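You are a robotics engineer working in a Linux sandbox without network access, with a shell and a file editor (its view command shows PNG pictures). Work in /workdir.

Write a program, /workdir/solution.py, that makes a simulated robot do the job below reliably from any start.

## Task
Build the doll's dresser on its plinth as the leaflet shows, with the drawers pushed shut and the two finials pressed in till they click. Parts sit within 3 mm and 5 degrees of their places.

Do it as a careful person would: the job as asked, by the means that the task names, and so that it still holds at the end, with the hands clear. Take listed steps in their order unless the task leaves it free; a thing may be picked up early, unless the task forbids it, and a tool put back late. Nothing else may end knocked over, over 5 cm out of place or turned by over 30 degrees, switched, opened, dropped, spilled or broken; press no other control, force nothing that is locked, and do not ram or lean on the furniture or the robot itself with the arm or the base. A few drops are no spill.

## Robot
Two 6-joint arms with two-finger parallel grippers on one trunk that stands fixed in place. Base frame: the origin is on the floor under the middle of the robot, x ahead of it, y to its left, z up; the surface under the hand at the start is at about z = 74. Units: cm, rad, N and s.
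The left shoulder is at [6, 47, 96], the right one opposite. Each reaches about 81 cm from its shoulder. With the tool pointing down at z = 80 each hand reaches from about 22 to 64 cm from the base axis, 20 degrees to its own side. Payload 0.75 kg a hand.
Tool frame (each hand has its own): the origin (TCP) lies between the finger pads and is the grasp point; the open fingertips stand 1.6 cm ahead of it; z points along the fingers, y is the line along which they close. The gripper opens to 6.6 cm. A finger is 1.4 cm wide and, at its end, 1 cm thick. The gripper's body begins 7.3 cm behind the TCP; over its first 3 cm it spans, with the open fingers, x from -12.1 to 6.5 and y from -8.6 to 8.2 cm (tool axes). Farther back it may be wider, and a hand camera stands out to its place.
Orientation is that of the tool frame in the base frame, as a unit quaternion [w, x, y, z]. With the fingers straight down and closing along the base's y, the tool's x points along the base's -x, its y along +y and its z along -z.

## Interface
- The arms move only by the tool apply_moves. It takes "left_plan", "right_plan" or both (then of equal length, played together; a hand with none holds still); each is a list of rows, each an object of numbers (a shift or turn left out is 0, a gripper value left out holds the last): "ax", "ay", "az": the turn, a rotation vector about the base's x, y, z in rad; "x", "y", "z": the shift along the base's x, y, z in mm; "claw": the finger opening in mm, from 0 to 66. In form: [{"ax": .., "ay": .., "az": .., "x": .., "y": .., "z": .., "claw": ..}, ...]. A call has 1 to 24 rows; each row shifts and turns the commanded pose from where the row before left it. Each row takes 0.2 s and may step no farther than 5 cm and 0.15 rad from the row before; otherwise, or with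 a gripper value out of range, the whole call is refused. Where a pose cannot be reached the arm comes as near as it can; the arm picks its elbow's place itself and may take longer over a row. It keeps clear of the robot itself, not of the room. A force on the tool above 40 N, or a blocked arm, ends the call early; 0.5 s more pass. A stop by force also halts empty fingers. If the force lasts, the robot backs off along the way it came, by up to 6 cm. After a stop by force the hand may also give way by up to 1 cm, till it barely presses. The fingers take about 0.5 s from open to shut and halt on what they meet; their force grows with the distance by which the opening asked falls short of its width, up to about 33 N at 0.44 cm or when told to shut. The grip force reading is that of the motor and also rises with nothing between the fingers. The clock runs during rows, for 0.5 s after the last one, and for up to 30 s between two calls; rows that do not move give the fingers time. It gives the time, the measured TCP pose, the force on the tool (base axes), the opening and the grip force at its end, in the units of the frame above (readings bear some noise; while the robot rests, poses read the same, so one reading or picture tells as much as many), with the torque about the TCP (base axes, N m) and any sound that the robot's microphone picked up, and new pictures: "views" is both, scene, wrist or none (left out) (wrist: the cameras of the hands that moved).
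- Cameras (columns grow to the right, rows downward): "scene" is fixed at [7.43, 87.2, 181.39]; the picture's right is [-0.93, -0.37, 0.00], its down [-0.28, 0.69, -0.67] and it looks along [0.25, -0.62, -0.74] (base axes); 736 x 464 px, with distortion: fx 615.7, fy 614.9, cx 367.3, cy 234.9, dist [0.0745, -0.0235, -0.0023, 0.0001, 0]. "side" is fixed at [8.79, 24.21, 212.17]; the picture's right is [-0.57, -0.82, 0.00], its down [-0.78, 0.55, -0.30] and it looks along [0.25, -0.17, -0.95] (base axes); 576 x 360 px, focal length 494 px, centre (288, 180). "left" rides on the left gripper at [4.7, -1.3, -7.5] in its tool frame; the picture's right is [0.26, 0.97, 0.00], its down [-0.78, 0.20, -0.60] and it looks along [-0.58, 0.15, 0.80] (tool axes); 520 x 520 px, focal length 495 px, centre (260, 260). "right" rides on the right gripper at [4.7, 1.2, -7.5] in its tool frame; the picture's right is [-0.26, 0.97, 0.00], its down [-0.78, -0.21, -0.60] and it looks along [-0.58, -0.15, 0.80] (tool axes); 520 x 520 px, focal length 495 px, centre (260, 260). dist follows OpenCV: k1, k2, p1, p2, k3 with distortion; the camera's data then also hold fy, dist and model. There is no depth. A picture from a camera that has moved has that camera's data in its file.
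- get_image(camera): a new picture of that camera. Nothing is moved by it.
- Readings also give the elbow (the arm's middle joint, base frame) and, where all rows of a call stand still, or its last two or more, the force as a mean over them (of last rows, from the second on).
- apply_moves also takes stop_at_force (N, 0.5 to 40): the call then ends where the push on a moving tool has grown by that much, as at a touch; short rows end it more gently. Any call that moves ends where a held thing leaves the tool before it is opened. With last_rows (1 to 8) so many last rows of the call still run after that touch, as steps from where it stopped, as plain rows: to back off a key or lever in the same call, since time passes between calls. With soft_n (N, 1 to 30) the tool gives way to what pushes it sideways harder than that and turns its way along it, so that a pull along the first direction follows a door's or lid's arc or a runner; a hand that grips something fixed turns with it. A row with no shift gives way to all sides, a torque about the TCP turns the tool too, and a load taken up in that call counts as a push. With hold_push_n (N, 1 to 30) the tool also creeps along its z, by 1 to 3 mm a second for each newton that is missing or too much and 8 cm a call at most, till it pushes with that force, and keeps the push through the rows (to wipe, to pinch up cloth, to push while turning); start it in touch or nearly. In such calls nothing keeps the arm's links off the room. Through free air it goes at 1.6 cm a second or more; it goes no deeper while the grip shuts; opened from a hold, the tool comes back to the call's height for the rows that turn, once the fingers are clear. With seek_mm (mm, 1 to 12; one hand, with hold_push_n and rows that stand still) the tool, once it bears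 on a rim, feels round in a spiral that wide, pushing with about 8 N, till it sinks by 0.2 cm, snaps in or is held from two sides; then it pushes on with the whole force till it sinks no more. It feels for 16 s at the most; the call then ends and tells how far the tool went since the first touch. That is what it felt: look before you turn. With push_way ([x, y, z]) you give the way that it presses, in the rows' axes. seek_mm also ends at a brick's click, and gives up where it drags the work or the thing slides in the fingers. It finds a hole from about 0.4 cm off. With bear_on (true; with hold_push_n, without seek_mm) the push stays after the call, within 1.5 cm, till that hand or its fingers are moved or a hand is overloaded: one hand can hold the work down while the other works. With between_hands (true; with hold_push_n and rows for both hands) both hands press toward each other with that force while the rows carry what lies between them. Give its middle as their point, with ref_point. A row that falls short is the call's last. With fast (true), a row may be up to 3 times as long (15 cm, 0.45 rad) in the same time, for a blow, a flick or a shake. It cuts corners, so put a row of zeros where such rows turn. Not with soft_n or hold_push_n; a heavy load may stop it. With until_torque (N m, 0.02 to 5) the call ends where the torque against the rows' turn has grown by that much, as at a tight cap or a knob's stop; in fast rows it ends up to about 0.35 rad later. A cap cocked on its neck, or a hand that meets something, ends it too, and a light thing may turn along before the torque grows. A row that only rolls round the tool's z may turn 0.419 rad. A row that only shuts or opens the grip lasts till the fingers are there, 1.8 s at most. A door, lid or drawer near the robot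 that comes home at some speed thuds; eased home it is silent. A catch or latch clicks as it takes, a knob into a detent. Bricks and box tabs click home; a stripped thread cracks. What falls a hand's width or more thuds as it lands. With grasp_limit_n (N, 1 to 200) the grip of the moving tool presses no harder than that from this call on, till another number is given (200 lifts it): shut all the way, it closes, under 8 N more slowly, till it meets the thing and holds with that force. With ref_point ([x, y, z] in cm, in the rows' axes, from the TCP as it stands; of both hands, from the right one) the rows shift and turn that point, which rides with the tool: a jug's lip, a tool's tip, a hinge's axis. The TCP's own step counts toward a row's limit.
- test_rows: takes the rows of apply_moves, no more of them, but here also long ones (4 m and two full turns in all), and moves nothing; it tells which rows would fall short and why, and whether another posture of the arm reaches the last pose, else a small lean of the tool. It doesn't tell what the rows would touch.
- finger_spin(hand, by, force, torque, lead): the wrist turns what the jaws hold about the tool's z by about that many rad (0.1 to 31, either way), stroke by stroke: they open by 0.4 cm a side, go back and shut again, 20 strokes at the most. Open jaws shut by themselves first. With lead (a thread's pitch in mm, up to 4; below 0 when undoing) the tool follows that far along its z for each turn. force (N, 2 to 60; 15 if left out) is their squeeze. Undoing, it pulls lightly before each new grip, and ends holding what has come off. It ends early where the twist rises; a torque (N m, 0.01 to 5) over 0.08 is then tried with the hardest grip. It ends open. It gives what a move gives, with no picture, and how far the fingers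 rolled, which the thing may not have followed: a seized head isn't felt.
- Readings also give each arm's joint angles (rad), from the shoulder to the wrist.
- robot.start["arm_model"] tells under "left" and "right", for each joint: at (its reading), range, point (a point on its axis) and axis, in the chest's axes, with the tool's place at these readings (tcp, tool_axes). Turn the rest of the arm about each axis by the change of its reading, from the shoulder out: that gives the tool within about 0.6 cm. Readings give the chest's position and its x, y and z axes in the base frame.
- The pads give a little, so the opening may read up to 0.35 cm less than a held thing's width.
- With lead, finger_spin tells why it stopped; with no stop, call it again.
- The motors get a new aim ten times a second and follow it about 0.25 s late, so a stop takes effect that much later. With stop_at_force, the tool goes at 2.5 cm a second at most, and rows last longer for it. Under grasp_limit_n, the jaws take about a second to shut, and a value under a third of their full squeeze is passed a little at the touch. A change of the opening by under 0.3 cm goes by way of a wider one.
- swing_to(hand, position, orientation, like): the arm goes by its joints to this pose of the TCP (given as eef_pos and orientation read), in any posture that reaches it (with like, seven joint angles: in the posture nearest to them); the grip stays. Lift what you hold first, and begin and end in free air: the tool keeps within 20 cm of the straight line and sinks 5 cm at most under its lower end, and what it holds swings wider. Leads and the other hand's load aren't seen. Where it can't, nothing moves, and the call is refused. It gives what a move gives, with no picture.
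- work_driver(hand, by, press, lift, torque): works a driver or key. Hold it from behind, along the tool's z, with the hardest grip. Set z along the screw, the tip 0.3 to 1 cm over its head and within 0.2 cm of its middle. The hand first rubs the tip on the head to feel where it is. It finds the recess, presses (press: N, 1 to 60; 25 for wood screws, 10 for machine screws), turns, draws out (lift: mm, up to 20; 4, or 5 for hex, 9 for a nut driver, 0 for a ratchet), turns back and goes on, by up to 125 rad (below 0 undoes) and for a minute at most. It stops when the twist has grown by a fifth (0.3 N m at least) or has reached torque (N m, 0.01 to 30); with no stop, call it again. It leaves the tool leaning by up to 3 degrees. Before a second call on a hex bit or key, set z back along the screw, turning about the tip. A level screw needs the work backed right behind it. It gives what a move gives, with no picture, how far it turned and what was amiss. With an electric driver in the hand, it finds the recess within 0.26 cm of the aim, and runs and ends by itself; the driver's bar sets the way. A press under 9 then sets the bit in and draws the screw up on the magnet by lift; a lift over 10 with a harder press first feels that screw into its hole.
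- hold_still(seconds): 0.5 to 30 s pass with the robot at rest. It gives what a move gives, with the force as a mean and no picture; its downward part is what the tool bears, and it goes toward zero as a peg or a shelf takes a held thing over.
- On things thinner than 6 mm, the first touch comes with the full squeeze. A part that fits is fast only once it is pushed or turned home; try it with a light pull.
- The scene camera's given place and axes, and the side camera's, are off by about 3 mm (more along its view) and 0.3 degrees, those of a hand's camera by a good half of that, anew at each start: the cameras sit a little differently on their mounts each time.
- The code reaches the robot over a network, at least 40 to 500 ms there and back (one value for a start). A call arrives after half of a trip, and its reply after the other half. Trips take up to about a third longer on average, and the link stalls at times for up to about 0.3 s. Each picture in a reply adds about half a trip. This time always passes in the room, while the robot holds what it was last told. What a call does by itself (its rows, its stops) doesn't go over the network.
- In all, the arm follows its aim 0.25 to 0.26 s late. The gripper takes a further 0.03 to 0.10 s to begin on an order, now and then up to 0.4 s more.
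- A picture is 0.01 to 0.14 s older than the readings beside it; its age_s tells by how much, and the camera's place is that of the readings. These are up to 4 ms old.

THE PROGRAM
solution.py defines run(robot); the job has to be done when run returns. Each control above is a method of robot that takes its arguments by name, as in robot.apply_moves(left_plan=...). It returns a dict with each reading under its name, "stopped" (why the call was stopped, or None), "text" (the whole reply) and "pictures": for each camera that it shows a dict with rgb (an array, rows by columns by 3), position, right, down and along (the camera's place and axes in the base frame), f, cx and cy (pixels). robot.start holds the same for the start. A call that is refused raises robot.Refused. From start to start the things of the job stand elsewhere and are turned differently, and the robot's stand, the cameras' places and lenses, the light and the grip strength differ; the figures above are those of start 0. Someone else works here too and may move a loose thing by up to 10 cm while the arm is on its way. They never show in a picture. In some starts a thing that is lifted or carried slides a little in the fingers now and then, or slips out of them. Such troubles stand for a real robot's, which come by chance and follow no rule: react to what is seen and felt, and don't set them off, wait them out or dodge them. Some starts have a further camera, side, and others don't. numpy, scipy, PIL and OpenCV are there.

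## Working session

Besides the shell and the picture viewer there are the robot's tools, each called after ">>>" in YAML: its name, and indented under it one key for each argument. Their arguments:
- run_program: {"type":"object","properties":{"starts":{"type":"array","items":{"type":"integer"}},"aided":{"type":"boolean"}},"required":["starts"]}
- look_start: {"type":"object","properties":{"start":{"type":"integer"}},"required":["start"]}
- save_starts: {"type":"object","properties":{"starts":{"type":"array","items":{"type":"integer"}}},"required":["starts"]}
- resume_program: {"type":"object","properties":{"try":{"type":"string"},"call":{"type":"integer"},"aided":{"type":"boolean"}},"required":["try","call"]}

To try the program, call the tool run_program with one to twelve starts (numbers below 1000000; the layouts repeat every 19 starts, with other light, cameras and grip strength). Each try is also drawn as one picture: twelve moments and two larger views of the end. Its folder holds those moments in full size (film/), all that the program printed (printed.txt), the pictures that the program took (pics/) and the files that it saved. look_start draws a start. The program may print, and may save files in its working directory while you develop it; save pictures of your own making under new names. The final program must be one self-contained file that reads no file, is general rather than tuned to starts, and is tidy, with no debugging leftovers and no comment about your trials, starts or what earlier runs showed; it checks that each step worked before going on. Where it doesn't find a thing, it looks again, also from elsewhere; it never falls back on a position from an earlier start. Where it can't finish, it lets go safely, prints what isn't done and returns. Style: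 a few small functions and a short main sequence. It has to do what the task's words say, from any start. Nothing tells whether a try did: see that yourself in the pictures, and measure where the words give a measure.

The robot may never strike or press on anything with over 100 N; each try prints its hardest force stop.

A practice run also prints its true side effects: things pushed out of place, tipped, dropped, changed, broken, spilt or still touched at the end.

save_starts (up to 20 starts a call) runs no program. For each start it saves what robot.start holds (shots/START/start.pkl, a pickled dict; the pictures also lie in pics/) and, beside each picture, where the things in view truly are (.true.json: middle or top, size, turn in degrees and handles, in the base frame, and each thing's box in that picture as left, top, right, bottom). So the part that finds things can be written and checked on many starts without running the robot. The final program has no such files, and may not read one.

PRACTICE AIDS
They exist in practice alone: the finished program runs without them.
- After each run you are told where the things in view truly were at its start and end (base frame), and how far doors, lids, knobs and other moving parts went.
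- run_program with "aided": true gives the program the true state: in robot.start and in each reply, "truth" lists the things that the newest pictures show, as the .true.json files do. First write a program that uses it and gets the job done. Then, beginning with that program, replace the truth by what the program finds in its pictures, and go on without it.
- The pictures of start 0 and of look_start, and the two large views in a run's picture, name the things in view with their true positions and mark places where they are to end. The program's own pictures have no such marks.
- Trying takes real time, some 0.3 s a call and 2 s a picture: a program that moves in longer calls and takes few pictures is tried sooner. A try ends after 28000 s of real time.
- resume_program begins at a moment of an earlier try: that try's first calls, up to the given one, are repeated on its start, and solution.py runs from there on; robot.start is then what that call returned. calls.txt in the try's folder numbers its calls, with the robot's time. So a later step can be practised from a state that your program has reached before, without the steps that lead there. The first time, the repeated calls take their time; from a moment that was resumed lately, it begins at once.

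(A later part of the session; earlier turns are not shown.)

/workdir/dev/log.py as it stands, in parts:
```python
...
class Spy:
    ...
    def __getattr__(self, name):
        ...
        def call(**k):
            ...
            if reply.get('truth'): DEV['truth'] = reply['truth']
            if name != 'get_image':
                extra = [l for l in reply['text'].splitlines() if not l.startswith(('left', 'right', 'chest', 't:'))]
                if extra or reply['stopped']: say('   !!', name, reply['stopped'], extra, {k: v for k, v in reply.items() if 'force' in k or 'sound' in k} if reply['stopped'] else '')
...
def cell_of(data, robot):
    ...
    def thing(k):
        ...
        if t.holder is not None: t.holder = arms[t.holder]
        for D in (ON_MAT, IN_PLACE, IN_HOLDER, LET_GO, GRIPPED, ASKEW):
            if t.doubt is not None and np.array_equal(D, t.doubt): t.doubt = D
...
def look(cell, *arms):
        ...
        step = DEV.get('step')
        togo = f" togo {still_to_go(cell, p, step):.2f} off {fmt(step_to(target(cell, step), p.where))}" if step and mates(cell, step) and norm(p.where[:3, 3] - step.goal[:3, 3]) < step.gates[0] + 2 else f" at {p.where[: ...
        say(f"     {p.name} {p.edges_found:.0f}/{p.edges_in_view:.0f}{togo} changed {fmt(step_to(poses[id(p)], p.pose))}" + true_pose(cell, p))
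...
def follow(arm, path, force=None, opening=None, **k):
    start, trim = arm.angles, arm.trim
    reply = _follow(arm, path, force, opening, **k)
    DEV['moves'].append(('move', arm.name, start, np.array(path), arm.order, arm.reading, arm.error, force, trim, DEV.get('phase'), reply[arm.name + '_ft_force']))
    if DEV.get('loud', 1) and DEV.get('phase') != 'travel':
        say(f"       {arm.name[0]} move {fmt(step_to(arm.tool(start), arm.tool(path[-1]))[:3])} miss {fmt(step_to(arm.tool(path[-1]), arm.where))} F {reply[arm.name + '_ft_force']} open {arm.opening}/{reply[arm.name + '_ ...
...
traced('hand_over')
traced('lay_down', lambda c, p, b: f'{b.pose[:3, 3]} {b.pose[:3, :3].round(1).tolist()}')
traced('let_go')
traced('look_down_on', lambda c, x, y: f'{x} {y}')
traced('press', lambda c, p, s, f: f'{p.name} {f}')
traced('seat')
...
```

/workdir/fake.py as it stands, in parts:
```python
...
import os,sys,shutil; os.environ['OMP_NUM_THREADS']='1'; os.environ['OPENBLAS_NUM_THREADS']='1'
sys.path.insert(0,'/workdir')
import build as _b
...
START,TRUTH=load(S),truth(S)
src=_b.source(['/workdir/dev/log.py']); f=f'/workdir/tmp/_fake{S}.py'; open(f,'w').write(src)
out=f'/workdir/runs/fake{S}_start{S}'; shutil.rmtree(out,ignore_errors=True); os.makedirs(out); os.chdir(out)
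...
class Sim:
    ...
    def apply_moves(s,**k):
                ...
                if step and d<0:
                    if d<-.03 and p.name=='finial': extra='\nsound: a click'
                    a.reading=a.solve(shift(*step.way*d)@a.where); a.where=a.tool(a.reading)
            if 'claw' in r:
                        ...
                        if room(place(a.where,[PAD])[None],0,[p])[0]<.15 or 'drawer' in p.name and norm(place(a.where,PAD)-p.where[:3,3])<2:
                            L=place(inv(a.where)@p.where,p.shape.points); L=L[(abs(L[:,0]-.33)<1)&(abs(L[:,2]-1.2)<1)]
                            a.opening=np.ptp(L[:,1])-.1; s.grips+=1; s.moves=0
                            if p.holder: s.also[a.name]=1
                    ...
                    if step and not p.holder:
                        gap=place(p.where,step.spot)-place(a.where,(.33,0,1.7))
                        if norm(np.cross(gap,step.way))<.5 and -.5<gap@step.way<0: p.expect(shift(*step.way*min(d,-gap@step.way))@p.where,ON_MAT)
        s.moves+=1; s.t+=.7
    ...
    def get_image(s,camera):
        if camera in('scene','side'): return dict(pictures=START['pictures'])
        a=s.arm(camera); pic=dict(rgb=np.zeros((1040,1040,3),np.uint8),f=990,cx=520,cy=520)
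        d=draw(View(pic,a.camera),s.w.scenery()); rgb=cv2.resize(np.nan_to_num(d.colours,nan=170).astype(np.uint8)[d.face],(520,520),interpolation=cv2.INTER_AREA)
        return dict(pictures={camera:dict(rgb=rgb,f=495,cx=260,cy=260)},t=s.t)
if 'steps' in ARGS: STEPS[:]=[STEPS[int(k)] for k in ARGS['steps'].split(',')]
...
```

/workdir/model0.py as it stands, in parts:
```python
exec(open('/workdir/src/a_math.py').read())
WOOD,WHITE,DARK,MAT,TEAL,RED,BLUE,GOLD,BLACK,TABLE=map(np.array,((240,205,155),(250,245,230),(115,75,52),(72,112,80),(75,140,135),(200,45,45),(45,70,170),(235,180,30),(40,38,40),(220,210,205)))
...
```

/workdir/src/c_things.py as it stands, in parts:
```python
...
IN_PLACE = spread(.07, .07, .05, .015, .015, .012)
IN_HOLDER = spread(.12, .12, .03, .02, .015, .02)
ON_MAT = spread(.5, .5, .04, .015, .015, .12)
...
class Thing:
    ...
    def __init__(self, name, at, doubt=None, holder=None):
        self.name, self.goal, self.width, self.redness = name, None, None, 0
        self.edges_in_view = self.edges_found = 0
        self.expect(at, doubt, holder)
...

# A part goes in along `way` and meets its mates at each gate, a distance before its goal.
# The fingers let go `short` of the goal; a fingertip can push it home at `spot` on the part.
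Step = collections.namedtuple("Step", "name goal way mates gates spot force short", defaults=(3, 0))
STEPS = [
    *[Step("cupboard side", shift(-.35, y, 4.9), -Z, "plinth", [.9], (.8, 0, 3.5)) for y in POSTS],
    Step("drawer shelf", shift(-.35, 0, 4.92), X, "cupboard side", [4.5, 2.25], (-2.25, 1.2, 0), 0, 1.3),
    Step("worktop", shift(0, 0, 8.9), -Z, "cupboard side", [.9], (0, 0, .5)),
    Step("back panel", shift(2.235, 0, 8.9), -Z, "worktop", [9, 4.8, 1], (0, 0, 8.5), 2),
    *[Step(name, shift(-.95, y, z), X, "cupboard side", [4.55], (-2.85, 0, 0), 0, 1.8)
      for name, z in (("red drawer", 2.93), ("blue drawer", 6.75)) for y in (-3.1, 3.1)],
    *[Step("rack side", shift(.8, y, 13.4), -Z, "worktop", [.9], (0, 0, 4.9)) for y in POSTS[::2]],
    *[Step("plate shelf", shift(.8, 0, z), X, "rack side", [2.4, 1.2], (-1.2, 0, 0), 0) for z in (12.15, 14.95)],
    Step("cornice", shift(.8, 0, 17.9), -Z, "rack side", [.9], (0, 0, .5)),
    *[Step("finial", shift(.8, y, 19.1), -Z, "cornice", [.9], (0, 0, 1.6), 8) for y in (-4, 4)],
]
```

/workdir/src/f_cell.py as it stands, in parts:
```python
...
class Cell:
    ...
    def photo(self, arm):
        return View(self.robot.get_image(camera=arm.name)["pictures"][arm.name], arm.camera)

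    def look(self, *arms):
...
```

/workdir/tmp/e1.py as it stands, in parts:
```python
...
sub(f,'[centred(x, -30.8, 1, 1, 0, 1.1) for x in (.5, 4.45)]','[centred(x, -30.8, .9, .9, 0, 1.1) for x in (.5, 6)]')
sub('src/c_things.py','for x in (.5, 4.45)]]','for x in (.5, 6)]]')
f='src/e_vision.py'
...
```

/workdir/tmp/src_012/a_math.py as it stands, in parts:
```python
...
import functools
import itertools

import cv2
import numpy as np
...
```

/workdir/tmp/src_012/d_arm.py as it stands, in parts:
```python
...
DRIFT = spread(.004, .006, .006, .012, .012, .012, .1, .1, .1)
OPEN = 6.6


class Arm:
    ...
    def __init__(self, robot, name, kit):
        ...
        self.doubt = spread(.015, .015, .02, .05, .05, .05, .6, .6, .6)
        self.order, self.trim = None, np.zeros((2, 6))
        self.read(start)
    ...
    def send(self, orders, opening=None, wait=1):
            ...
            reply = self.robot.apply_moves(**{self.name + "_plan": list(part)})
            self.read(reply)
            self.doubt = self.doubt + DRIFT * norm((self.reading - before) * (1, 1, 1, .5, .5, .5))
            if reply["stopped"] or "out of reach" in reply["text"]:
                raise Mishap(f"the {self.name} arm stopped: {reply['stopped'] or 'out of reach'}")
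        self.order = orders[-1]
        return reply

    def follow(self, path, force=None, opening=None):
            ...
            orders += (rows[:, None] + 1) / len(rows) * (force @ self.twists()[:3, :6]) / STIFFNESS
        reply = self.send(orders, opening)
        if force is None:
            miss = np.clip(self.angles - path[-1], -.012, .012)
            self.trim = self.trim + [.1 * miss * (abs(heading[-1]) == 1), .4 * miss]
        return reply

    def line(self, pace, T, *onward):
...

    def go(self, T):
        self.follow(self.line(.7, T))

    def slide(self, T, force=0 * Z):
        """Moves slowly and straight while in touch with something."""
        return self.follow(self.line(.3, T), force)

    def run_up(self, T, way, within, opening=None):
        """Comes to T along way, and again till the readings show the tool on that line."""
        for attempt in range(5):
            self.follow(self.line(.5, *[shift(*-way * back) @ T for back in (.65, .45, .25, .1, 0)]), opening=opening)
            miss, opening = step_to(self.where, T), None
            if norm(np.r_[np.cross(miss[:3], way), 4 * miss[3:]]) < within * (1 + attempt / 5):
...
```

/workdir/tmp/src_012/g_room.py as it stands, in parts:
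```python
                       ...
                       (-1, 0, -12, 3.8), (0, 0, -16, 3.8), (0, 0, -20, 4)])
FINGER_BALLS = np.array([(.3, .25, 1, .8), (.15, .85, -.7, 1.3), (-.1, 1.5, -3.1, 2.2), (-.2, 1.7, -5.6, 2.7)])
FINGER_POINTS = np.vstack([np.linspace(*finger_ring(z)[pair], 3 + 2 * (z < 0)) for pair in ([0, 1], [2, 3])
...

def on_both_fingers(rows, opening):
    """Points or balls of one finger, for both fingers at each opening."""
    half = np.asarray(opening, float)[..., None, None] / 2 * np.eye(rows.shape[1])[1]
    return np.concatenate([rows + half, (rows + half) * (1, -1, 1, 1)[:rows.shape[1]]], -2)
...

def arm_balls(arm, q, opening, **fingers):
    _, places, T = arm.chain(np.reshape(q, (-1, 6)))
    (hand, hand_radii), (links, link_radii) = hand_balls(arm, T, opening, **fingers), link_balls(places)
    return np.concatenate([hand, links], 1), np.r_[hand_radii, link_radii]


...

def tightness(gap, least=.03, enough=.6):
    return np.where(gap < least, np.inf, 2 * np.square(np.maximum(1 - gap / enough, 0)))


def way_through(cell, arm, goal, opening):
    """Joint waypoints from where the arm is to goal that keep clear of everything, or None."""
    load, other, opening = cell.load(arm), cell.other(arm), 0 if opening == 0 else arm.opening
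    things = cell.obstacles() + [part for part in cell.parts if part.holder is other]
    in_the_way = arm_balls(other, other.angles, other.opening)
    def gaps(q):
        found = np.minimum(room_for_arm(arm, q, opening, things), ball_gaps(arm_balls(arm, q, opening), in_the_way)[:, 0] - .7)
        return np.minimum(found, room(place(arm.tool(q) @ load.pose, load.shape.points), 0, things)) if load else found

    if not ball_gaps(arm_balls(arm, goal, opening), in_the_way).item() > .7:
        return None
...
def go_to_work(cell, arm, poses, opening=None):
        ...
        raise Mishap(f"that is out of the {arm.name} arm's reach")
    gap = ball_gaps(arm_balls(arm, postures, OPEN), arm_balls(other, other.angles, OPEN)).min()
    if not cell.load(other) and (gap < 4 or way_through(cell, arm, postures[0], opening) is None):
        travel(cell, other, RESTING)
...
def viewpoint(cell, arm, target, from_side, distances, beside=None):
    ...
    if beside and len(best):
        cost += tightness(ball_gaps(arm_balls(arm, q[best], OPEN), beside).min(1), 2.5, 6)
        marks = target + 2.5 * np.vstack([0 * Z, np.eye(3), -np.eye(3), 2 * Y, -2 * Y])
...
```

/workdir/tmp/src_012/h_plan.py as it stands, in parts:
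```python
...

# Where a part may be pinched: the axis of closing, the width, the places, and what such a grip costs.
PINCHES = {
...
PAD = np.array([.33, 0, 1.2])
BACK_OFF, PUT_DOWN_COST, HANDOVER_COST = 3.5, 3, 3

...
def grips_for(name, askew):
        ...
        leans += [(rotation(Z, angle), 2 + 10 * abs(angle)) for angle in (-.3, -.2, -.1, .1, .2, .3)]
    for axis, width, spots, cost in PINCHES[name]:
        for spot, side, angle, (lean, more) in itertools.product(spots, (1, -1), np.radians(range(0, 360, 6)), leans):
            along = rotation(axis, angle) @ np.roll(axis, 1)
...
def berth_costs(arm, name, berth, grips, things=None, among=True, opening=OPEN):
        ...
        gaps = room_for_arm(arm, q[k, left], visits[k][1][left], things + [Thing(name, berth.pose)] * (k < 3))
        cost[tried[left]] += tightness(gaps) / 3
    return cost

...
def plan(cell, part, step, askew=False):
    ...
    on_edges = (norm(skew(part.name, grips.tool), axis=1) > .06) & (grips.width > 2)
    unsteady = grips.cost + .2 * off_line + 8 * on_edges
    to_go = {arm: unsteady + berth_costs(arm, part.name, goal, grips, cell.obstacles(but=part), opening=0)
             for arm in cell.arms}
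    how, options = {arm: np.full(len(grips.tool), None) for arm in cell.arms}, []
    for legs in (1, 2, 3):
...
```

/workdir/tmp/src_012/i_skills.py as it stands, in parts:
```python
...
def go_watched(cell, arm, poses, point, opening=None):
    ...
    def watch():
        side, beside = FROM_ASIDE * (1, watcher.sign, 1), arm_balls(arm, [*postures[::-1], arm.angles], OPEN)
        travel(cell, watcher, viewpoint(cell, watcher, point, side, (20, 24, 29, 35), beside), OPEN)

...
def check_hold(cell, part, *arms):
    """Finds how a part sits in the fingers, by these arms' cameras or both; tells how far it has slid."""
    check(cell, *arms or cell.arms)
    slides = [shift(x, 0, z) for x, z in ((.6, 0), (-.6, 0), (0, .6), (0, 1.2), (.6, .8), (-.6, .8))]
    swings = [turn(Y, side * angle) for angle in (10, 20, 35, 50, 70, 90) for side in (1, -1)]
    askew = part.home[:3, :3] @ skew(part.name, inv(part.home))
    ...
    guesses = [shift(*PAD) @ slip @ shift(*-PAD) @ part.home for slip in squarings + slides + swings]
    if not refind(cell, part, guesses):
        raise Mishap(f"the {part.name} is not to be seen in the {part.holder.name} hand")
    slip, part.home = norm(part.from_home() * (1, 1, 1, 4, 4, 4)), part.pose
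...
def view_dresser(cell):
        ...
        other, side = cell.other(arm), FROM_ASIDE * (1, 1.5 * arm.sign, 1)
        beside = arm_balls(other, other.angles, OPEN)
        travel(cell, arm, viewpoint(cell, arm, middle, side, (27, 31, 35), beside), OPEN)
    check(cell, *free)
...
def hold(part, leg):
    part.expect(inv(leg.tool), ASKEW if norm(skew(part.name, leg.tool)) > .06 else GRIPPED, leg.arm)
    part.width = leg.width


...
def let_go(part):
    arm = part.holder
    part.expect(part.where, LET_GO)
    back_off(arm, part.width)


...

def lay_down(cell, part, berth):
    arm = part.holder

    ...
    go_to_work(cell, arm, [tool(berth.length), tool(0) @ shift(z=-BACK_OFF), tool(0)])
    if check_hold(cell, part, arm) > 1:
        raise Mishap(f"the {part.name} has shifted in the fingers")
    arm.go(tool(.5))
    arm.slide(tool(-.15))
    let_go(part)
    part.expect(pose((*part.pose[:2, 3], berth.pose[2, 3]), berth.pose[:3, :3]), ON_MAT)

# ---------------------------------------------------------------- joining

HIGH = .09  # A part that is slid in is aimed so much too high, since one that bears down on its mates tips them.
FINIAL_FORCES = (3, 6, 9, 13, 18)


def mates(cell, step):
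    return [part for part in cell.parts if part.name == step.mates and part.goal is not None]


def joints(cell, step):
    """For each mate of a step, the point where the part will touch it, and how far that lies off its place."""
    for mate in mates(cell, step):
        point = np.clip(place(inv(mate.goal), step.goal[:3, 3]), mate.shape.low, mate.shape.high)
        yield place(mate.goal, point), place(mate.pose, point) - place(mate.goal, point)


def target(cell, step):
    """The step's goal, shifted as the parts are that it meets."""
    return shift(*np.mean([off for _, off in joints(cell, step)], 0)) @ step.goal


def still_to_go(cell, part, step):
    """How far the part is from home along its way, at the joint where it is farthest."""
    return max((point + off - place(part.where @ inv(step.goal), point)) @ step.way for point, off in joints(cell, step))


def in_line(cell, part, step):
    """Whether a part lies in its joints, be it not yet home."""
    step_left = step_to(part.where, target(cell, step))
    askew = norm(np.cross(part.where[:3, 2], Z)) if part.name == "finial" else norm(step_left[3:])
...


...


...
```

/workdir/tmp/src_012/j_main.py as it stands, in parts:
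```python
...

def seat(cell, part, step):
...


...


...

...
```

```bash
cd /workdir && cat > tmp/e2.py <<'EOF'
import sys; sys.path.insert(0,'/workdir')
from ed import sub
# ---- things
f='src/c_things.py'
sub(f,'''IN_HOLDER = ''','''WOBBLY = spread(.09, .22, .05, .035, .02, .015)
IN_HOLDER = ''')
sub(f,'''        self.name, self.goal, self.width, self.redness = name, None, None, 0
''','''        self.name, self.goal, self.width, self.redness, self.clicked = name, None, None, 0, False
''')
s=open('/workdir/'+f).read(); i=s.index('# A part goes in along')
open('/workdir/'+f,'w').write(s[:i]+'''# A part goes in along `way` and meets its mates at each gate, a distance before its goal.
# One that is slid in is aimed `high`, since it would tip its mates by bearing down on them, and is
# let go `short` of the goal. A fingertip can push it home at `spot` on the part, with about `force`.
Step = collections.namedtuple("Step", "name goal way mates gates spot force short high", defaults=(1.5, 0, 0))
STEPS = [
    *[Step("cupboard side", shift(-.35, y, 4.9), -Z, "plinth", [.9], (.8, 0, 3.5)) for y in POSTS],
    Step("drawer shelf", shift(-.35, 0, 4.92), X, "cupboard side", [4.5, 2.25], (-2.25, 1.6, 0), 0, 1.45, .12),
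    Step("worktop", shift(0, 0, 8.9), -Z, "cupboard side", [.9], (-.4, 0, .5)),
    Step("back panel", shift(2.235, 0, 8.9), -Z, "worktop", [9, 4.8, .95], (0, 0, 8.5)),
    *[Step(name, shift(-.95, y, z), X, "cupboard side", [4.55], (-2.85, 0, 0), 0, 1.8, .08)
      for name, z in (("red drawer", 2.93), ("blue drawer", 6.75)) for y in (-3.1, 3.1)],
    *[Step("rack side", shift(.8, y, 13.4), -Z, "worktop", [.9], (0, 0, 4.9)) for y in POSTS[::2]],
    *[Step("plate shelf", shift(.8, 0, z), X, "rack side", [2.4, 1.2], (-1.2, 0, 0), 0, .65, .1) for z in (12.15, 14.95)],
    Step("cornice", shift(.8, 0, 17.9), -Z, "rack side", [.9], (0, 0, .5)),
    *[Step("finial", shift(.8, y, 19.1), -Z, "cornice", [.9], (0, 0, 1.6), 4) for y in (-4, 4)],
]
''')
# ---- arm
f='src/d_arm.py'
sub(f,'OPEN = 6.6\n','OPEN, EMPTY = 6.6, .15\n')
sub(f,'self.order, self.trim = None, np.zeros((2, 6))','self.order, self.trim, self.clicked = None, np.zeros((2, 6)), False')
sub(f,'''            self.read(reply)
            self.doubt =''','''            self.read(reply)
            self.clicked |= bool(re.search("heard.*(snap|click)", reply["text"]))
            self.doubt =''')
sub(f,'''        self.order = orders[-1]
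        return reply
''','''        self.order = orders[-1]
''')
sub(f,'''        reply = self.send(orders, opening)
        if force is None:''','''        self.send(orders, opening)
        if norm(step_to(self.where, self.tool(path[-1]))[:3]) > 1.5:
            self.order = None
            raise Mishap(f"the {self.name} arm was held up")
        if force is None:''')
sub(f,'''.4 * miss]
        return reply
''','''.4 * miss]
''')
sub(f,'''    def go(self, T):
        self.follow(self.line(.7, T))
''','''    def go(self, T, opening=None):
        self.follow(self.line(.7, T), opening=opening)
''')
sub(f,'        return self.follow(self.line(.3, T), force)','        self.follow(self.line(.3, T), force)')
sub(f,'''    def run_up(self, T, way, within, opening=None):
        """Comes to T along way, and again till the readings show the tool on that line."""
        for attempt in range(5):
            self.follow(self.line(.5, *[shift(*-way * back) @ T for back in (.65, .45, .25, .1, 0)]), opening=opening)
''','''    def run_up(self, T, way, within, opening=None, length=.65):
        """Comes to T along way, and again till the readings show the tool on that line."""
        for attempt in range(5):
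            self.follow(self.line(.5, *[shift(*-way * length * k) @ T for k in (1, .7, .4, .15, 0)]), opening=opening)
''')
sub('src/a_math.py','import itertools\n','import itertools\nimport re\n')
# ---- cell
f='src/f_cell.py'
sub(f,'''        return View(self.robot.get_image(camera=arm.name)["pictures"][arm.name], arm.camera)
''','''        reply = self.robot.get_image(camera=arm.name)
        for each in self.arms:
            each.read(reply)
        return View(reply["pictures"][arm.name], arm.camera)
''')
# ---- room
f='src/g_room.py'
s=open('/workdir/'+f).read(); i=s.index('FINGER_BALLS = '); j=s.index('\n\ndef on_both_fingers')
open('/workdir/'+f,'w').write(s[:i]+'''FINGER_BALLS = np.array([(0, .45, 1, .85), (0, .45, -.3, .9), (.1, 1.3, -2.2, 1.9), (-.4, 1.6, -5.3, 2.8)])
FINGER_POINTS = np.vstack([skin((-.65, .65, 0, .9, -.5, 1.6), .55), skin((-1.15, 1.35, .25, 2.3, -2.7, -1.1), .7),
                           skin((-2.7, 1.6, .25, 2.9, -4.3, -3.4), .9)])
'''+s[j:])
sub(f,'''def arm_balls(arm, q, opening, **fingers):
    _, places, T = arm.chain(np.reshape(q, (-1, 6)))
    (hand, hand_radii), (links, link_radii) = hand_balls(arm, T, opening, **fingers), link_balls(places)
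    return np.concatenate([hand, links], 1), np.r_[hand_radii, link_radii]
''','''def arm_balls(arm, q, opening, load=None, **fingers):
    _, places, T = arm.chain(np.reshape(q, (-1, 6)))
    pieces = [hand_balls(arm, T, opening, **fingers), link_balls(places)]
    if load:
        points = skin(np.ravel([load.shape.low, load.shape.high], "F"), 2.5)
        pieces.append((place(T @ load.pose, points), np.zeros(len(points))))
    return np.concatenate([middles for middles, _ in pieces], 1), np.concatenate([radii for _, radii in pieces])
''')
sub(f,'''def tightness(gap, least=.03, enough=.6):
    return np.where(gap < least, np.inf, 2 * np.square(np.maximum(1 - gap / enough, 0)))
''','''def tightness(gap, least, enough):
    return np.where(gap < least, np.inf, 2 * np.square(np.maximum(1 - gap / enough, 0)))
''')
sub(f,'''    load, other, opening = cell.load(arm), cell.other(arm), 0 if opening == 0 else arm.opening
''','''    load, other, opening = cell.load(arm), cell.other(arm), min(arm.opening, OPEN if opening is None else opening)
''')
sub(f,'''        found = np.minimum(room_for_arm(arm, q, opening, things), ball_gaps(arm_balls(arm, q, opening), in_the_way)[:, 0] - .7)
''','''        found = np.minimum(room_for_arm(arm, q, opening, things), ball_gaps(arm_balls(arm, q, opening, load), in_the_way)[:, 0] - 1.4)
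''')
sub(f,'if not ball_gaps(arm_balls(arm, goal, opening), in_the_way).item() > .7:','if not ball_gaps(arm_balls(arm, goal, opening, load), in_the_way).item() > .7:')
sub(f,'gap = ball_gaps(arm_balls(arm, postures, OPEN), arm_balls(other','gap = ball_gaps(arm_balls(arm, postures, OPEN, cell.load(arm)), arm_balls(other')
sub(f,'(gap < 4 or','(gap < 4.5 or')
sub(f,'beside).min(1), 2.5, 6)','beside).min(1), 3.8, 8)')
# ---- plan
f='src/h_plan.py'
s=open('/workdir/'+f).read(); i=s.index('# Where a part may be pinched'); j=s.index('BACK_OFF, PUT')
open('/workdir/'+f,'w').write(s[:i]+'''def pinch(axis, width, xs, ys, zs, cost=0):
    """Places at which a part may be pinched along an axis, its width there, and what such a grip costs."""
    return [(axis, width, spot, cost) for spot in itertools.product(xs, ys, zs)]


def both(*values):
    return sorted({sign * value for value in values for sign in (1, -1)})


PINCHES = {
    "cupboard side": pinch(Y, .6, (-1.2, 0, 1.2), [0], both(1.2, 2.3)) + pinch(X, 4.5, [0], [0], both(1.5), 2),
    "rack side": pinch(Y, .6, both(0, .3), [0], (-2.5, .15, 2.7)) + pinch(X, 2.4, [0], [0], (-2.5, .15, 2.8), 2),
    "drawer shelf": pinch(X, 4.5, [0], both(1.5, 1.8, 2.1, 4.4, 4.8), [0]) + pinch(X, 4.5, [0], both(3.1), [.45], 1.5),
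    "worktop": pinch(X, 5.8, [0], both(0, 1.5, 4.7, 6), [0]) + pinch(X, 5.8, [0], both(0, 3, 4.5), [.3], .5),
    "cornice": pinch(X, 3.7, [0], both(0, 1.5, 4.7, 6), [0]) + pinch(X, 3.7, [0], both(0, 1.5, 3, 4.5, 6), [.3], .5),
    "plate shelf": pinch(X, 2.4, [0], both(0, 1.5, 4.8), [0]) + pinch(Z, .6, [-.9], both(0, 1.5, 3), [0], .3)
    + pinch(Z, .6, [-.5], both(0, 1.5, 3), [0]),
    "back panel": pinch(X, .5, [0], both(0, 3.8), both(6.8)) + pinch(X, .5, [0], both(3.8), both(3)),
    **dict.fromkeys(DRAWERS, pinch(Y, 5.5, (-1.2, -.7, .6), [0], (-.3, .5)) + pinch(X, 4.5, [.65], both(1.9), (-.3, .5), .5)),
    "finial": pinch(Y, 1.4, [0], [0], [.05]) + pinch(Y, 1.4, [0], [0], [.3], 1) + pinch(Y, 1.4, [0], [0], [.55], 2),
}
PAD = np.array([0, 0, 1.])
'''+s[j:])
sub(f,'''    for axis, width, spots, cost in PINCHES[name]:
        for spot, side, angle, (lean, more) in itertools.product(spots, (1, -1), np.radians(range(0, 360, 6)), leans):''','''    for axis, width, spot, cost in PINCHES[name]:
        for side, angle, (lean, more) in itertools.product((1, -1), np.radians(range(0, 360, 6)), leans):''')
sub(f,'''        cost[tried[left]] += tightness(gaps) / 3
''','''        cost[tried[left]] += tightness(gaps, -.2, .6) / 2 + 2 * (gaps < .03)
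''')
sub(f,'''    unsteady = grips.cost + .2 * off_line + 8 * on_edges
    to_go = {arm: unsteady + berth_costs(arm, part.name, goal, grips, cell.obstacles(but=part), opening=0)
             for arm in cell.arms}
''','''    unsteady = grips.cost + .2 * off_line + 8 * on_edges
    to_go = {arm: unsteady + berth_costs(arm, part.name, goal, grips, cell.obstacles(but=part), opening=0)
             + 2 * strain(arm.solve(shift(*-goal.way * goal.length) @ goal.pose @ grips.tool)) for arm in cell.arms}
''')
EOF
python3 tmp/e2.py && python3 - <<'EOF'
s=open('/workdir/src/i_skills.py').read()
i=s.index('# ---------------------------------------------------------------- joining')
s=s[:i]+'''# ---------------------------------------------------------------- joining

FINGERTIPS = np.array([(x, y, 1.6) for x in both(.6) for y in both(.85)])
PEEP = 3.5


def mates(cell, step):
    return [part for part in cell.parts if part.name == step.mates and part.goal is not None]


def joints(cell, step):
    """For each mate of a step, the point where the part will first touch it, and how far that lies off its place."""
    for mate in mates(cell, step):
        point = np.clip(place(inv(mate.goal), step.goal[:3, 3] - 10 * step.way), mate.shape.low, mate.shape.high)
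        yield place(mate.goal, point), place(mate.pose, point) - place(mate.goal, point)


def mates_offset(cell, step):
    return np.mean([off for _, off in joints(cell, step)], 0)


def still_to_go(cell, part, step):
    """How far the part is from home along its way, at the joint where it is farthest."""
    return max((point + off - place(part.where @ inv(step.goal), point)) @ step.way for point, off in joints(cell, step))


def short_of_goal(part, step):
    return step_to(part.where, step.goal)[:3] @ step.way


def in_line(cell, part, step):
    """Whether a part lies in its joints, be it not yet home."""
    aside = np.cross(step_to(step.goal, part.where)[:3] - mates_offset(cell, step), step.way)
    askew = np.cross(part.where[:3, 2], Z) if part.name == "finial" else step_to(step.goal, part.where)[3:]
    return norm(aside) < .4 and norm(askew) < .13 and -.35 < still_to_go(cell, part, step) < step.gates[-1] - .2


def found_in_joints(cell, part, step):
    """Seeks a part in the last pictures along the line on which it goes in."""
    return refind(cell, part, [shift(*-step.way * back) @ step.goal for back in (0, .4, .8, 1.3, 1.8)])


def watch_joint(cell, part, step):
    """Looks at a held part and at its mates, which one that is slid in may have tipped back."""
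    for mate in mates(cell, step):
        mate.pose = mate.home
    if check_hold(cell, part) > .7:
        raise Mishap(f"the {part.name} has shifted in the fingers")
    for mate in mates(cell, step) if step.way[0] else ():
        heel = mate.goal @ shift(mate.shape.high[0], 0, mate.shape.low[2] + .9)
        refind(cell, mate, [heel @ turn(Y, angle) @ inv(heel) @ mate.goal for angle in (3, 6, 10, 15)])
    if all(mate.missed for mate in mates(cell, step)):
        raise Mishap(f"the {step.mates} is not in its place")
    return still_to_go(cell, part, step)


def tool_for(part, step, before, aside=0):
    """The tool's pose at which a held part is so far before its goal."""
    return shift(*aside - step.way * before) @ step.goal @ inv(part.pose)


def pass_gate(cell, part, step, gate):
    """Pushes a held part through a gate; where it sticks, it is drawn back and aimed a little otherwise.
    Past the first gate the mates lean sideways as the part leads them, so it follows them that way no longer."""
    arm, first = part.holder, gate == step.gates[0]
    length = .65 if first else min(.65, step.gates[0] - gate - .8)
    for attempt in range(7):
        offset = mates_offset(cell, step) * (1 if first else np.maximum(step.way, Z))
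        aside = offset + step.high * Z + np.cross(dice.normal(0, .025 * min(attempt, 3), 3), step.way)
        arm.run_up(tool_for(part, step, gate + .35, aside), step.way, .07, length=length)
        for depth in (.5, .8):
            arm.slide(tool_for(part, step, gate - depth, aside))
            if arm.clicked or (left := watch_joint(cell, part, step)) < gate - .3:
                return
            if left > gate - .05 or (mates_offset(cell, step) - offset) @ step.way > .3:
                break
        arm.slide(shift(*-step.way * (gate + .6 - short_of_goal(part, step))) @ arm.where)
        watch_joint(cell, part, step)
    raise Mishap(f"the {part.name} does not go in")


def fit_in(cell, part, step):
    """Leads a held part through its gates, while the other hand's camera watches too, and lets go."""
    arm, last = part.holder, tool_for(part, step, step.short)
    mouth = step.goal[:3, 3] + step.way * ((part.shape.starts @ step.way).max() - step.gates[0])
    go_watched(cell, arm, [tool_for(part, step, step.gates[0] + 1.2), last @ shift(z=-BACK_OFF), last], mouth)
    watch_joint(cell, part, step)
    for gate in step.gates:
        if still_to_go(cell, part, step) > gate - .3:
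            pass_gate(cell, part, step, gate)
    rest = still_to_go(cell, part, step) - step.short
    end = tool_for(part, step, short_of_goal(part, step) - rest - .12, step.high / 2 * Z)
    for force in (0, 2, 4, 6) if part.name == "finial" else [0]:
        if rest > .1 and not arm.clicked:
            arm.slide(end, force * step.way)
    let_go(part)


@functools.cache
def pokes():
    """Poses of a shut hand that points more or less along z and has the foremost bit of its tips at the origin."""
    turns = np.array([turn(Z, bearing) @ turn(Y, tilt) @ turn(Z, roll - bearing) for tilt in range(0, 60, 12)
                      for bearing in range(0, 360, 30 if tilt else 360) for roll in range(0, 360, 30)])
    corners = place(turns, FINGERTIPS)
    weights = np.exp(corners[..., 2:] / .3)
    foremost = np.c_[((weights * corners).sum(1) / weights.sum(1))[:, :2], corners[..., 2].max(1)]
    return pose(-foremost) @ turns


def press(cell, part, step, force):
    """Pushes a part home with shut fingers, after a look between them."""
    facing = turn(Y, 90 if step.way[0] else 180) @ pokes()

    def tool(part_at, before):
        return shift(*place(part_at, step.spot) - before * step.way) @ facing

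    options = []
    for arm in cell.arms:
        start, end = arm.solve(tool(part.where, 2.5)), arm.solve(tool(step.goal, .5))
        cost = strain(start) + 3 * strain(end) + .4 * abs(np.nan_to_num(start) - arm.angles).sum(1)
        cost += 5 - 5 * facing[:, :3, 2] @ step.way + 2 * step.way[0] * abs(facing[:, 2, 2])
        fine = np.isfinite(cost)
        cost[fine] += tightness(room_for_arm(arm, start[fine], PEEP, cell.obstacles()), .5, 1.5)
        cost[fine] += tightness(room_for_arm(arm, end[fine], 0, cell.obstacles(but=part) + [Thing(part.name, step.goal)]), .2, .5)
        options.append((cost.min(), arm, cost.argmin()))
    cost, arm, choice = min(options, key=lambda option: option[0])
    if not np.isfinite(cost):
        raise Mishap(f"no fingertip gets at the {part.name}")
    facing, arm.clicked = facing[choice], False
    go_watched(cell, arm, [tool(part.where, 2.5), tool(step.goal, 0)], place(part.where, step.spot), PEEP)
    check(cell, *cell.arms)
    arm.run_up(tool(part.where, .6), step.way, .12, 0)
    arm.slide(tool(shift(*mates_offset(cell, step) * (1 - abs(step.way))) @ step.goal, -.15), force * step.way)
    arm.slide(shift(*-step.way) @ arm.where)
    arm.go(tool(step.goal, 2.5 + short_of_goal(part, step)), PEEP)
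    part.pose, part.clicked = step.goal, part.clicked or arm.clicked
'''
open('/workdir/src/i_skills.py','w').write(s)
from ed import sub
f='src/i_skills.py'
sub(f,'''arm_balls(arm, [*postures[::-1], arm.angles], OPEN)
''','''arm_balls(arm, [*postures[::-1], arm.angles], OPEN, cell.load(arm))
''')
sub(f,'''    check(cell, *arms or cell.arms)
    slides''','''    if part.holder.opening < EMPTY:
        raise Mishap(f"the {part.name} has slipped out of the fingers")
    check(cell, *arms or cell.arms)
    slides''')
sub(f,'for angle in (10, 20, 35, 50, 70, 90) for','for angle in (5, 10, 16, 23, 31, 40, 50, 62, 75, 90) for')
sub(f,'''    if not refind(cell, part, guesses):
        raise''','''    if not refind(cell, part, guesses) and part.edges_in_view > 1.5 * part.enough_edges:
        raise''')
sub(f,'''        beside = arm_balls(other, other.angles, OPEN)
''','''        beside = arm_balls(other, other.angles, OPEN, cell.load(other))
''')
sub(f,'''    part.width = leg.width
''','''    part.width, leg.arm.clicked = leg.width, False
''')
sub(f,'''    part.expect(part.where, LET_GO)
    back_off''','''    part.expect(part.where, LET_GO)
    part.clicked = arm.clicked
    back_off''')
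sub(f,'''def lay_down(cell, part, berth):
''','''def lay_down(cell, part, berth, look=True):
''')
sub(f,'''    if check_hold(cell, part, arm) > 1:
        raise Mishap(f"the {part.name} has shifted in the fingers")
    arm.go(tool(.5))
    arm.slide(tool(-.15))
''','''    if look and check_hold(cell, part, arm) > 1:
        raise Mishap(f"the {part.name} has shifted in the fingers")
    with contextlib.suppress(*[Mishap] * (not look)):
        arm.go(tool(.5))
        arm.slide(tool(-.15))
''')
f='src/j_main.py'
s=open('/workdir/'+f).read()
i=s.index('def seat('); j=s.index('def advance(')
s=s[:i]+'''def seat(cell, part, step):
    """Looks whether a part that was let go in its joints is home, and pushes it there if it isn't."""
    for attempt in range(6):
        part.home = shift(*-step.way * short_of_goal(part, step)) @ step.goal
        part.doubt = WOBBLY + spread(*.25 * step.way, 0, 0, 0)
        part.pose = part.home if part.name == "finial" else part.pose
        check(cell, *cell.arms)
        if not part.clearly_seen:
            view_dresser(cell)
            if not found_in_joints(cell, part, step):
                part.expect(part.pose, ASKEW)
                cell.seek([] if refind(cell, part, []) else [part])
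        if part not in cell.parts or not in_line(cell, part, step):
            raise Mishap(f"the {part.name} is not in its joints")
        home = max(still_to_go(cell, part, step), short_of_goal(part, step)) < .15
        if part.clicked or home and (part.name != "finial" or attempt > 3):
            part.home = part.goal = step.goal
            part.doubt = WOBBLY
            return
        part.home = part.pose
        press(cell, part, step, step.force + attempt * max(step.force / 2, .4))
    raise Mishap(f"the {part.name} does not go home")


def inspect(cell):
    """Looks the dresser over; a part that has come out of its place counts as loose again."""
    view_dresser(cell)
    built = [(step, cell.built(step)) for step in STEPS if cell.built(step)]
    for step, part in built:
        if found_in_joints(cell, part, step) and short_of_goal(part, step) > .2:
            part.expect(part.pose, LET_GO)
            part.goal, part.clicked = None, False
    cell.seek([part for _, part in built if part.missed])


def put_aside(cell, part):
    aside = plan_aside(cell, part)
    if not np.isfinite(aside.cost):
        raise Mishap(f"there is no room to lay the {part.name} down")
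    lay_down(cell, part, aside.then, look=False)


def make_sure_of(cell, part, step):
    """Leaves a held part in its joints, or draws it clear and looks at it; if that fails, it is laid down."""
    arm = part.holder
    if part.name == step.name and (arm.clicked or in_line(cell, part, step)):
        let_go(part)
        return
    if norm(part.where[:3, 3] - step.goal[:3, 3]) < step.gates[0] + 1:
        berth = way_out(part, step)
        arm.slide(shift(*-berth.way * berth.length) @ arm.where)
    for from_nearby in (False, True):
        if from_nearby:
            go_watched(cell, arm, [arm.where], part.where[:3, 3])
        with contextlib.suppress(Mishap):
            check_hold(cell, part)
            return
    put_aside(cell, part)


def recover(cell, step):
    """Gets the hands clear of what they touch after a mishap, and makes sure of what they hold."""
    cell.parts = [part for part in cell.parts if not (part.holder and part.holder.opening < EMPTY)]
    for arm in [arm for arm in cell.arms if not cell.load(arm)]:
        with contextlib.suppress(Mishap):
            if room_for_arm(arm, arm.angles[None], arm.opening, cell.obstacles() + cell.held) < .8:
                back_off(arm, arm.opening)
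            if cell.setbacks > 1:
                travel(cell, arm, RESTING)
    for part in cell.held:
        make_sure_of(cell, part, step)


'''+s[j:]
open('/workdir/'+f,'w').write(s)
sub(f,'''            for aside in [plan_aside(cell, part) for part in cell.held]:
                if aside.then:
                    lay_down(cell, aside.part, aside.then)
''','''            for part in cell.held:
                put_aside(cell, part)
''')
# dev tools
f='dev/log.py'
sub(f,"if not l.startswith(('left', 'right', 'chest', 't:'))]","if not l.startswith(('left_', 'right_', 'chest', 't:', 'stops so far'))]")
sub(f,"            if name != 'get_image':\n","            DEV['reply'] = reply\n            if True:\n")
sub(f,"extra = [l for l in reply['text'].splitlines() if not","extra = [l for l in reply['text'].splitlines() if (name != 'get_image' or 'heard' in l) and not")
sub(f,"    reply = _follow(arm, path, force, opening, **k)\n","    _follow(arm, path, force, opening, **k)\n    reply = DEV['reply']\n")
sub(f,"step_to(target(cell, step), p.where)","step_to(step.goal, p.where)")
sub(f,"(ON_MAT, IN_PLACE,","(ON_MAT, IN_PLACE, WOBBLY,")
sub(f,"traced('lay_down', lambda c, p, b: ","traced('lay_down', lambda c, p, b, **k: ")
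sub(f,"traced('let_go')","traced('let_go')\ntraced('pass_gate', lambda c, p, s, g: f'{g}')\ntraced('put_aside')")
f='fake.py'
sub(f,"extra='\\nsound: a click'","extra='\\nheard: snap'")
sub(f,"L=L[(abs(L[:,0]-.33)<1)&(abs(L[:,2]-1.2)<1)]","L=L[(abs(L[:,0])<1)&(abs(L[:,2]-1.)<1)]")
sub(f,"gap=place(p.where,step.spot)-place(a.where,(.33,0,1.7))","tips=place(a.where,FINGERTIPS); gap=place(p.where,step.spot)-tips[(tips@step.way).argmax()]")
sub(f,"if norm(np.cross(gap,step.way))<.5 and","if norm(np.cross(gap,step.way))<1.3 and")
sub(f,"return dict(pictures={camera:dict(rgb=rgb,f=495,cx=260,cy=260)},t=s.t)","return dict(s.reply(),pictures={camera:dict(rgb=rgb,f=495,cx=260,cy=260)})")
sub(f,"return dict(pictures=START['pictures'])","return dict(s.reply(),pictures=START['pictures'])")
sub(f,"a.opening=np.ptp(L[:,1])-.1;","a.opening=(1.4 if p.name=='finial' else np.ptp(L[:,1]))-.1;")
EOF
time python3 tmp/t2.py 0 2 -a
```

```text
0 0 cupboard side 0.7 L[0.6 @-1.2,0,2.3 z.6,0,-.8] (2s)
0 1 cupboard side 0.5 L[0.6 @0,0,2.3 z.3,0,-10] (1s)
0 2 cupboard side 0.4 L[0.6 @0,0,2.3 z.1,0,-10] (1s)
0 3 drawer shelf  10.2 R[4.5 @0,-3.1,.5 z0,.1,-10] >down [-17.   2.] up[0. 0. 1.]> L[4.5 @0,3.1,.5 z0,-.1,-10] (3s)
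0 4 worktop       3.8 R[5.8 @0,-4.7,0 z0,.8,-.6] (1s)
0 5 back panel    1.4 L[0.5 @0,3.8,3.0 z0,-.9,-.5] (0s)
0 6 red drawer    0.4 L[5.5 @-1.2,0,.5 z.3,0,-10] (1s)
0 7 red drawer    0.3 L[5.5 @-1.2,0,.5 z.7,0,-.7] (1s)
0 8 blue drawer   1.2 R[5.5 @-1.2,0,.5 z.7,0,-.7] (1s)
0 9 blue drawer   3.5 R[5.5 @-.7,0,.5 z.2,0,-10] >down [-17.  -4.] up[0. 0. 1.]> L[5.5 @-1.2,0,.5 z.4,0,-.9] (5s)
0 10 rack side     1.6 L[0.6 @-.3,0,2.7 z.7,0,-.7] (1s)
0 11 rack side     0.6 L[0.6 @-.3,0,2.7 z.3,0,-10] (1s)
0 12 plate shelf   7.7 R[2.4 @0,-4.8,0 z0,.1,-10] >hand> L[0.6 @-.9,1.5,0 z1.0,0,0] (2s)
0 13 plate shelf   4.0 L[2.4 @0,4.8,0 z0,-.2,-10] >hand> R[0.6 @-.5,0,0 z.9,.5,0] (1s)
0 14 cornice       1.2 L[3.7 @0,1.5,0 z0,-.6,-.8] (1s)
0 15 finial        2.5 R[1.4 @0,0,.3 z.1,.7,-.7] (5s)
0 16 finial        4.8 R[1.4 @0,0,.3 z.2,.9,-.4] (7s)
2 0 cupboard side 1.4 L[0.6 @-1.2,0,2.3 z.7,0,-.7] (2s)
2 1 cupboard side 0.5 L[0.6 @0,0,2.3 z.3,0,-10] (1s)
2 2 cupboard side 0.4 L[0.6 @0,0,2.3 z.1,0,-10] (1s)
2 3 drawer shelf  1.3 R[4.5 @0,-1.5,0 z0,.3,-10] (1s)
2 4 worktop       0.9 R[5.8 @0,0,0 z0,.6,-.8] (1s)
2 5 back panel    1.1 L[0.5 @0,0,6.8 z0,-.7,-.7] (0s)
2 6 red drawer    0.3 L[5.5 @-1.2,0,.5 z.6,0,-.8] (2s)
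2 7 red drawer    1.9 L[5.5 @-.7,0,.5 z.3,0,-10] (1s)
2 8 blue drawer   0.3 R[5.5 @-1.2,0,.5 z.4,0,-.9] (2s)
2 9 blue drawer   1.0 R[5.5 @-1.2,0,.5 z.7,0,-.7] (1s)
2 10 rack side     2.1 L[0.6 @-.3,0,2.7 z.8,0,-.6] (2s)
2 11 rack side     0.5 L[0.6 @-.3,0,2.7 z.2,0,-10] (1s)
2 12 plate shelf   7.7 R[2.4 @0,-4.8,0 z0,.1,-10] >hand> L[0.6 @-.9,1.5,0 z1.0,0,0] (3s)
2 13 plate shelf   3.9 L[2.4 @0,4.8,0 z0,-.2,-10] >hand> R[0.6 @-.5,0,0 z.9,.5,0] (2s)
2 14 cornice       0.7 R[3.7 @0,0,0 z0,.7,-.7] (1s)
2 15 finial        2.0 R[1.4 @0,0,.3 z.1,.5,-.9] (7s)
2 16 finial        2.1 R[1.4 @0,0,.3 z.1,.7,-.7] (4s)
real	0m34.265s
user	1m1.701s
sys	0m1.922s
```

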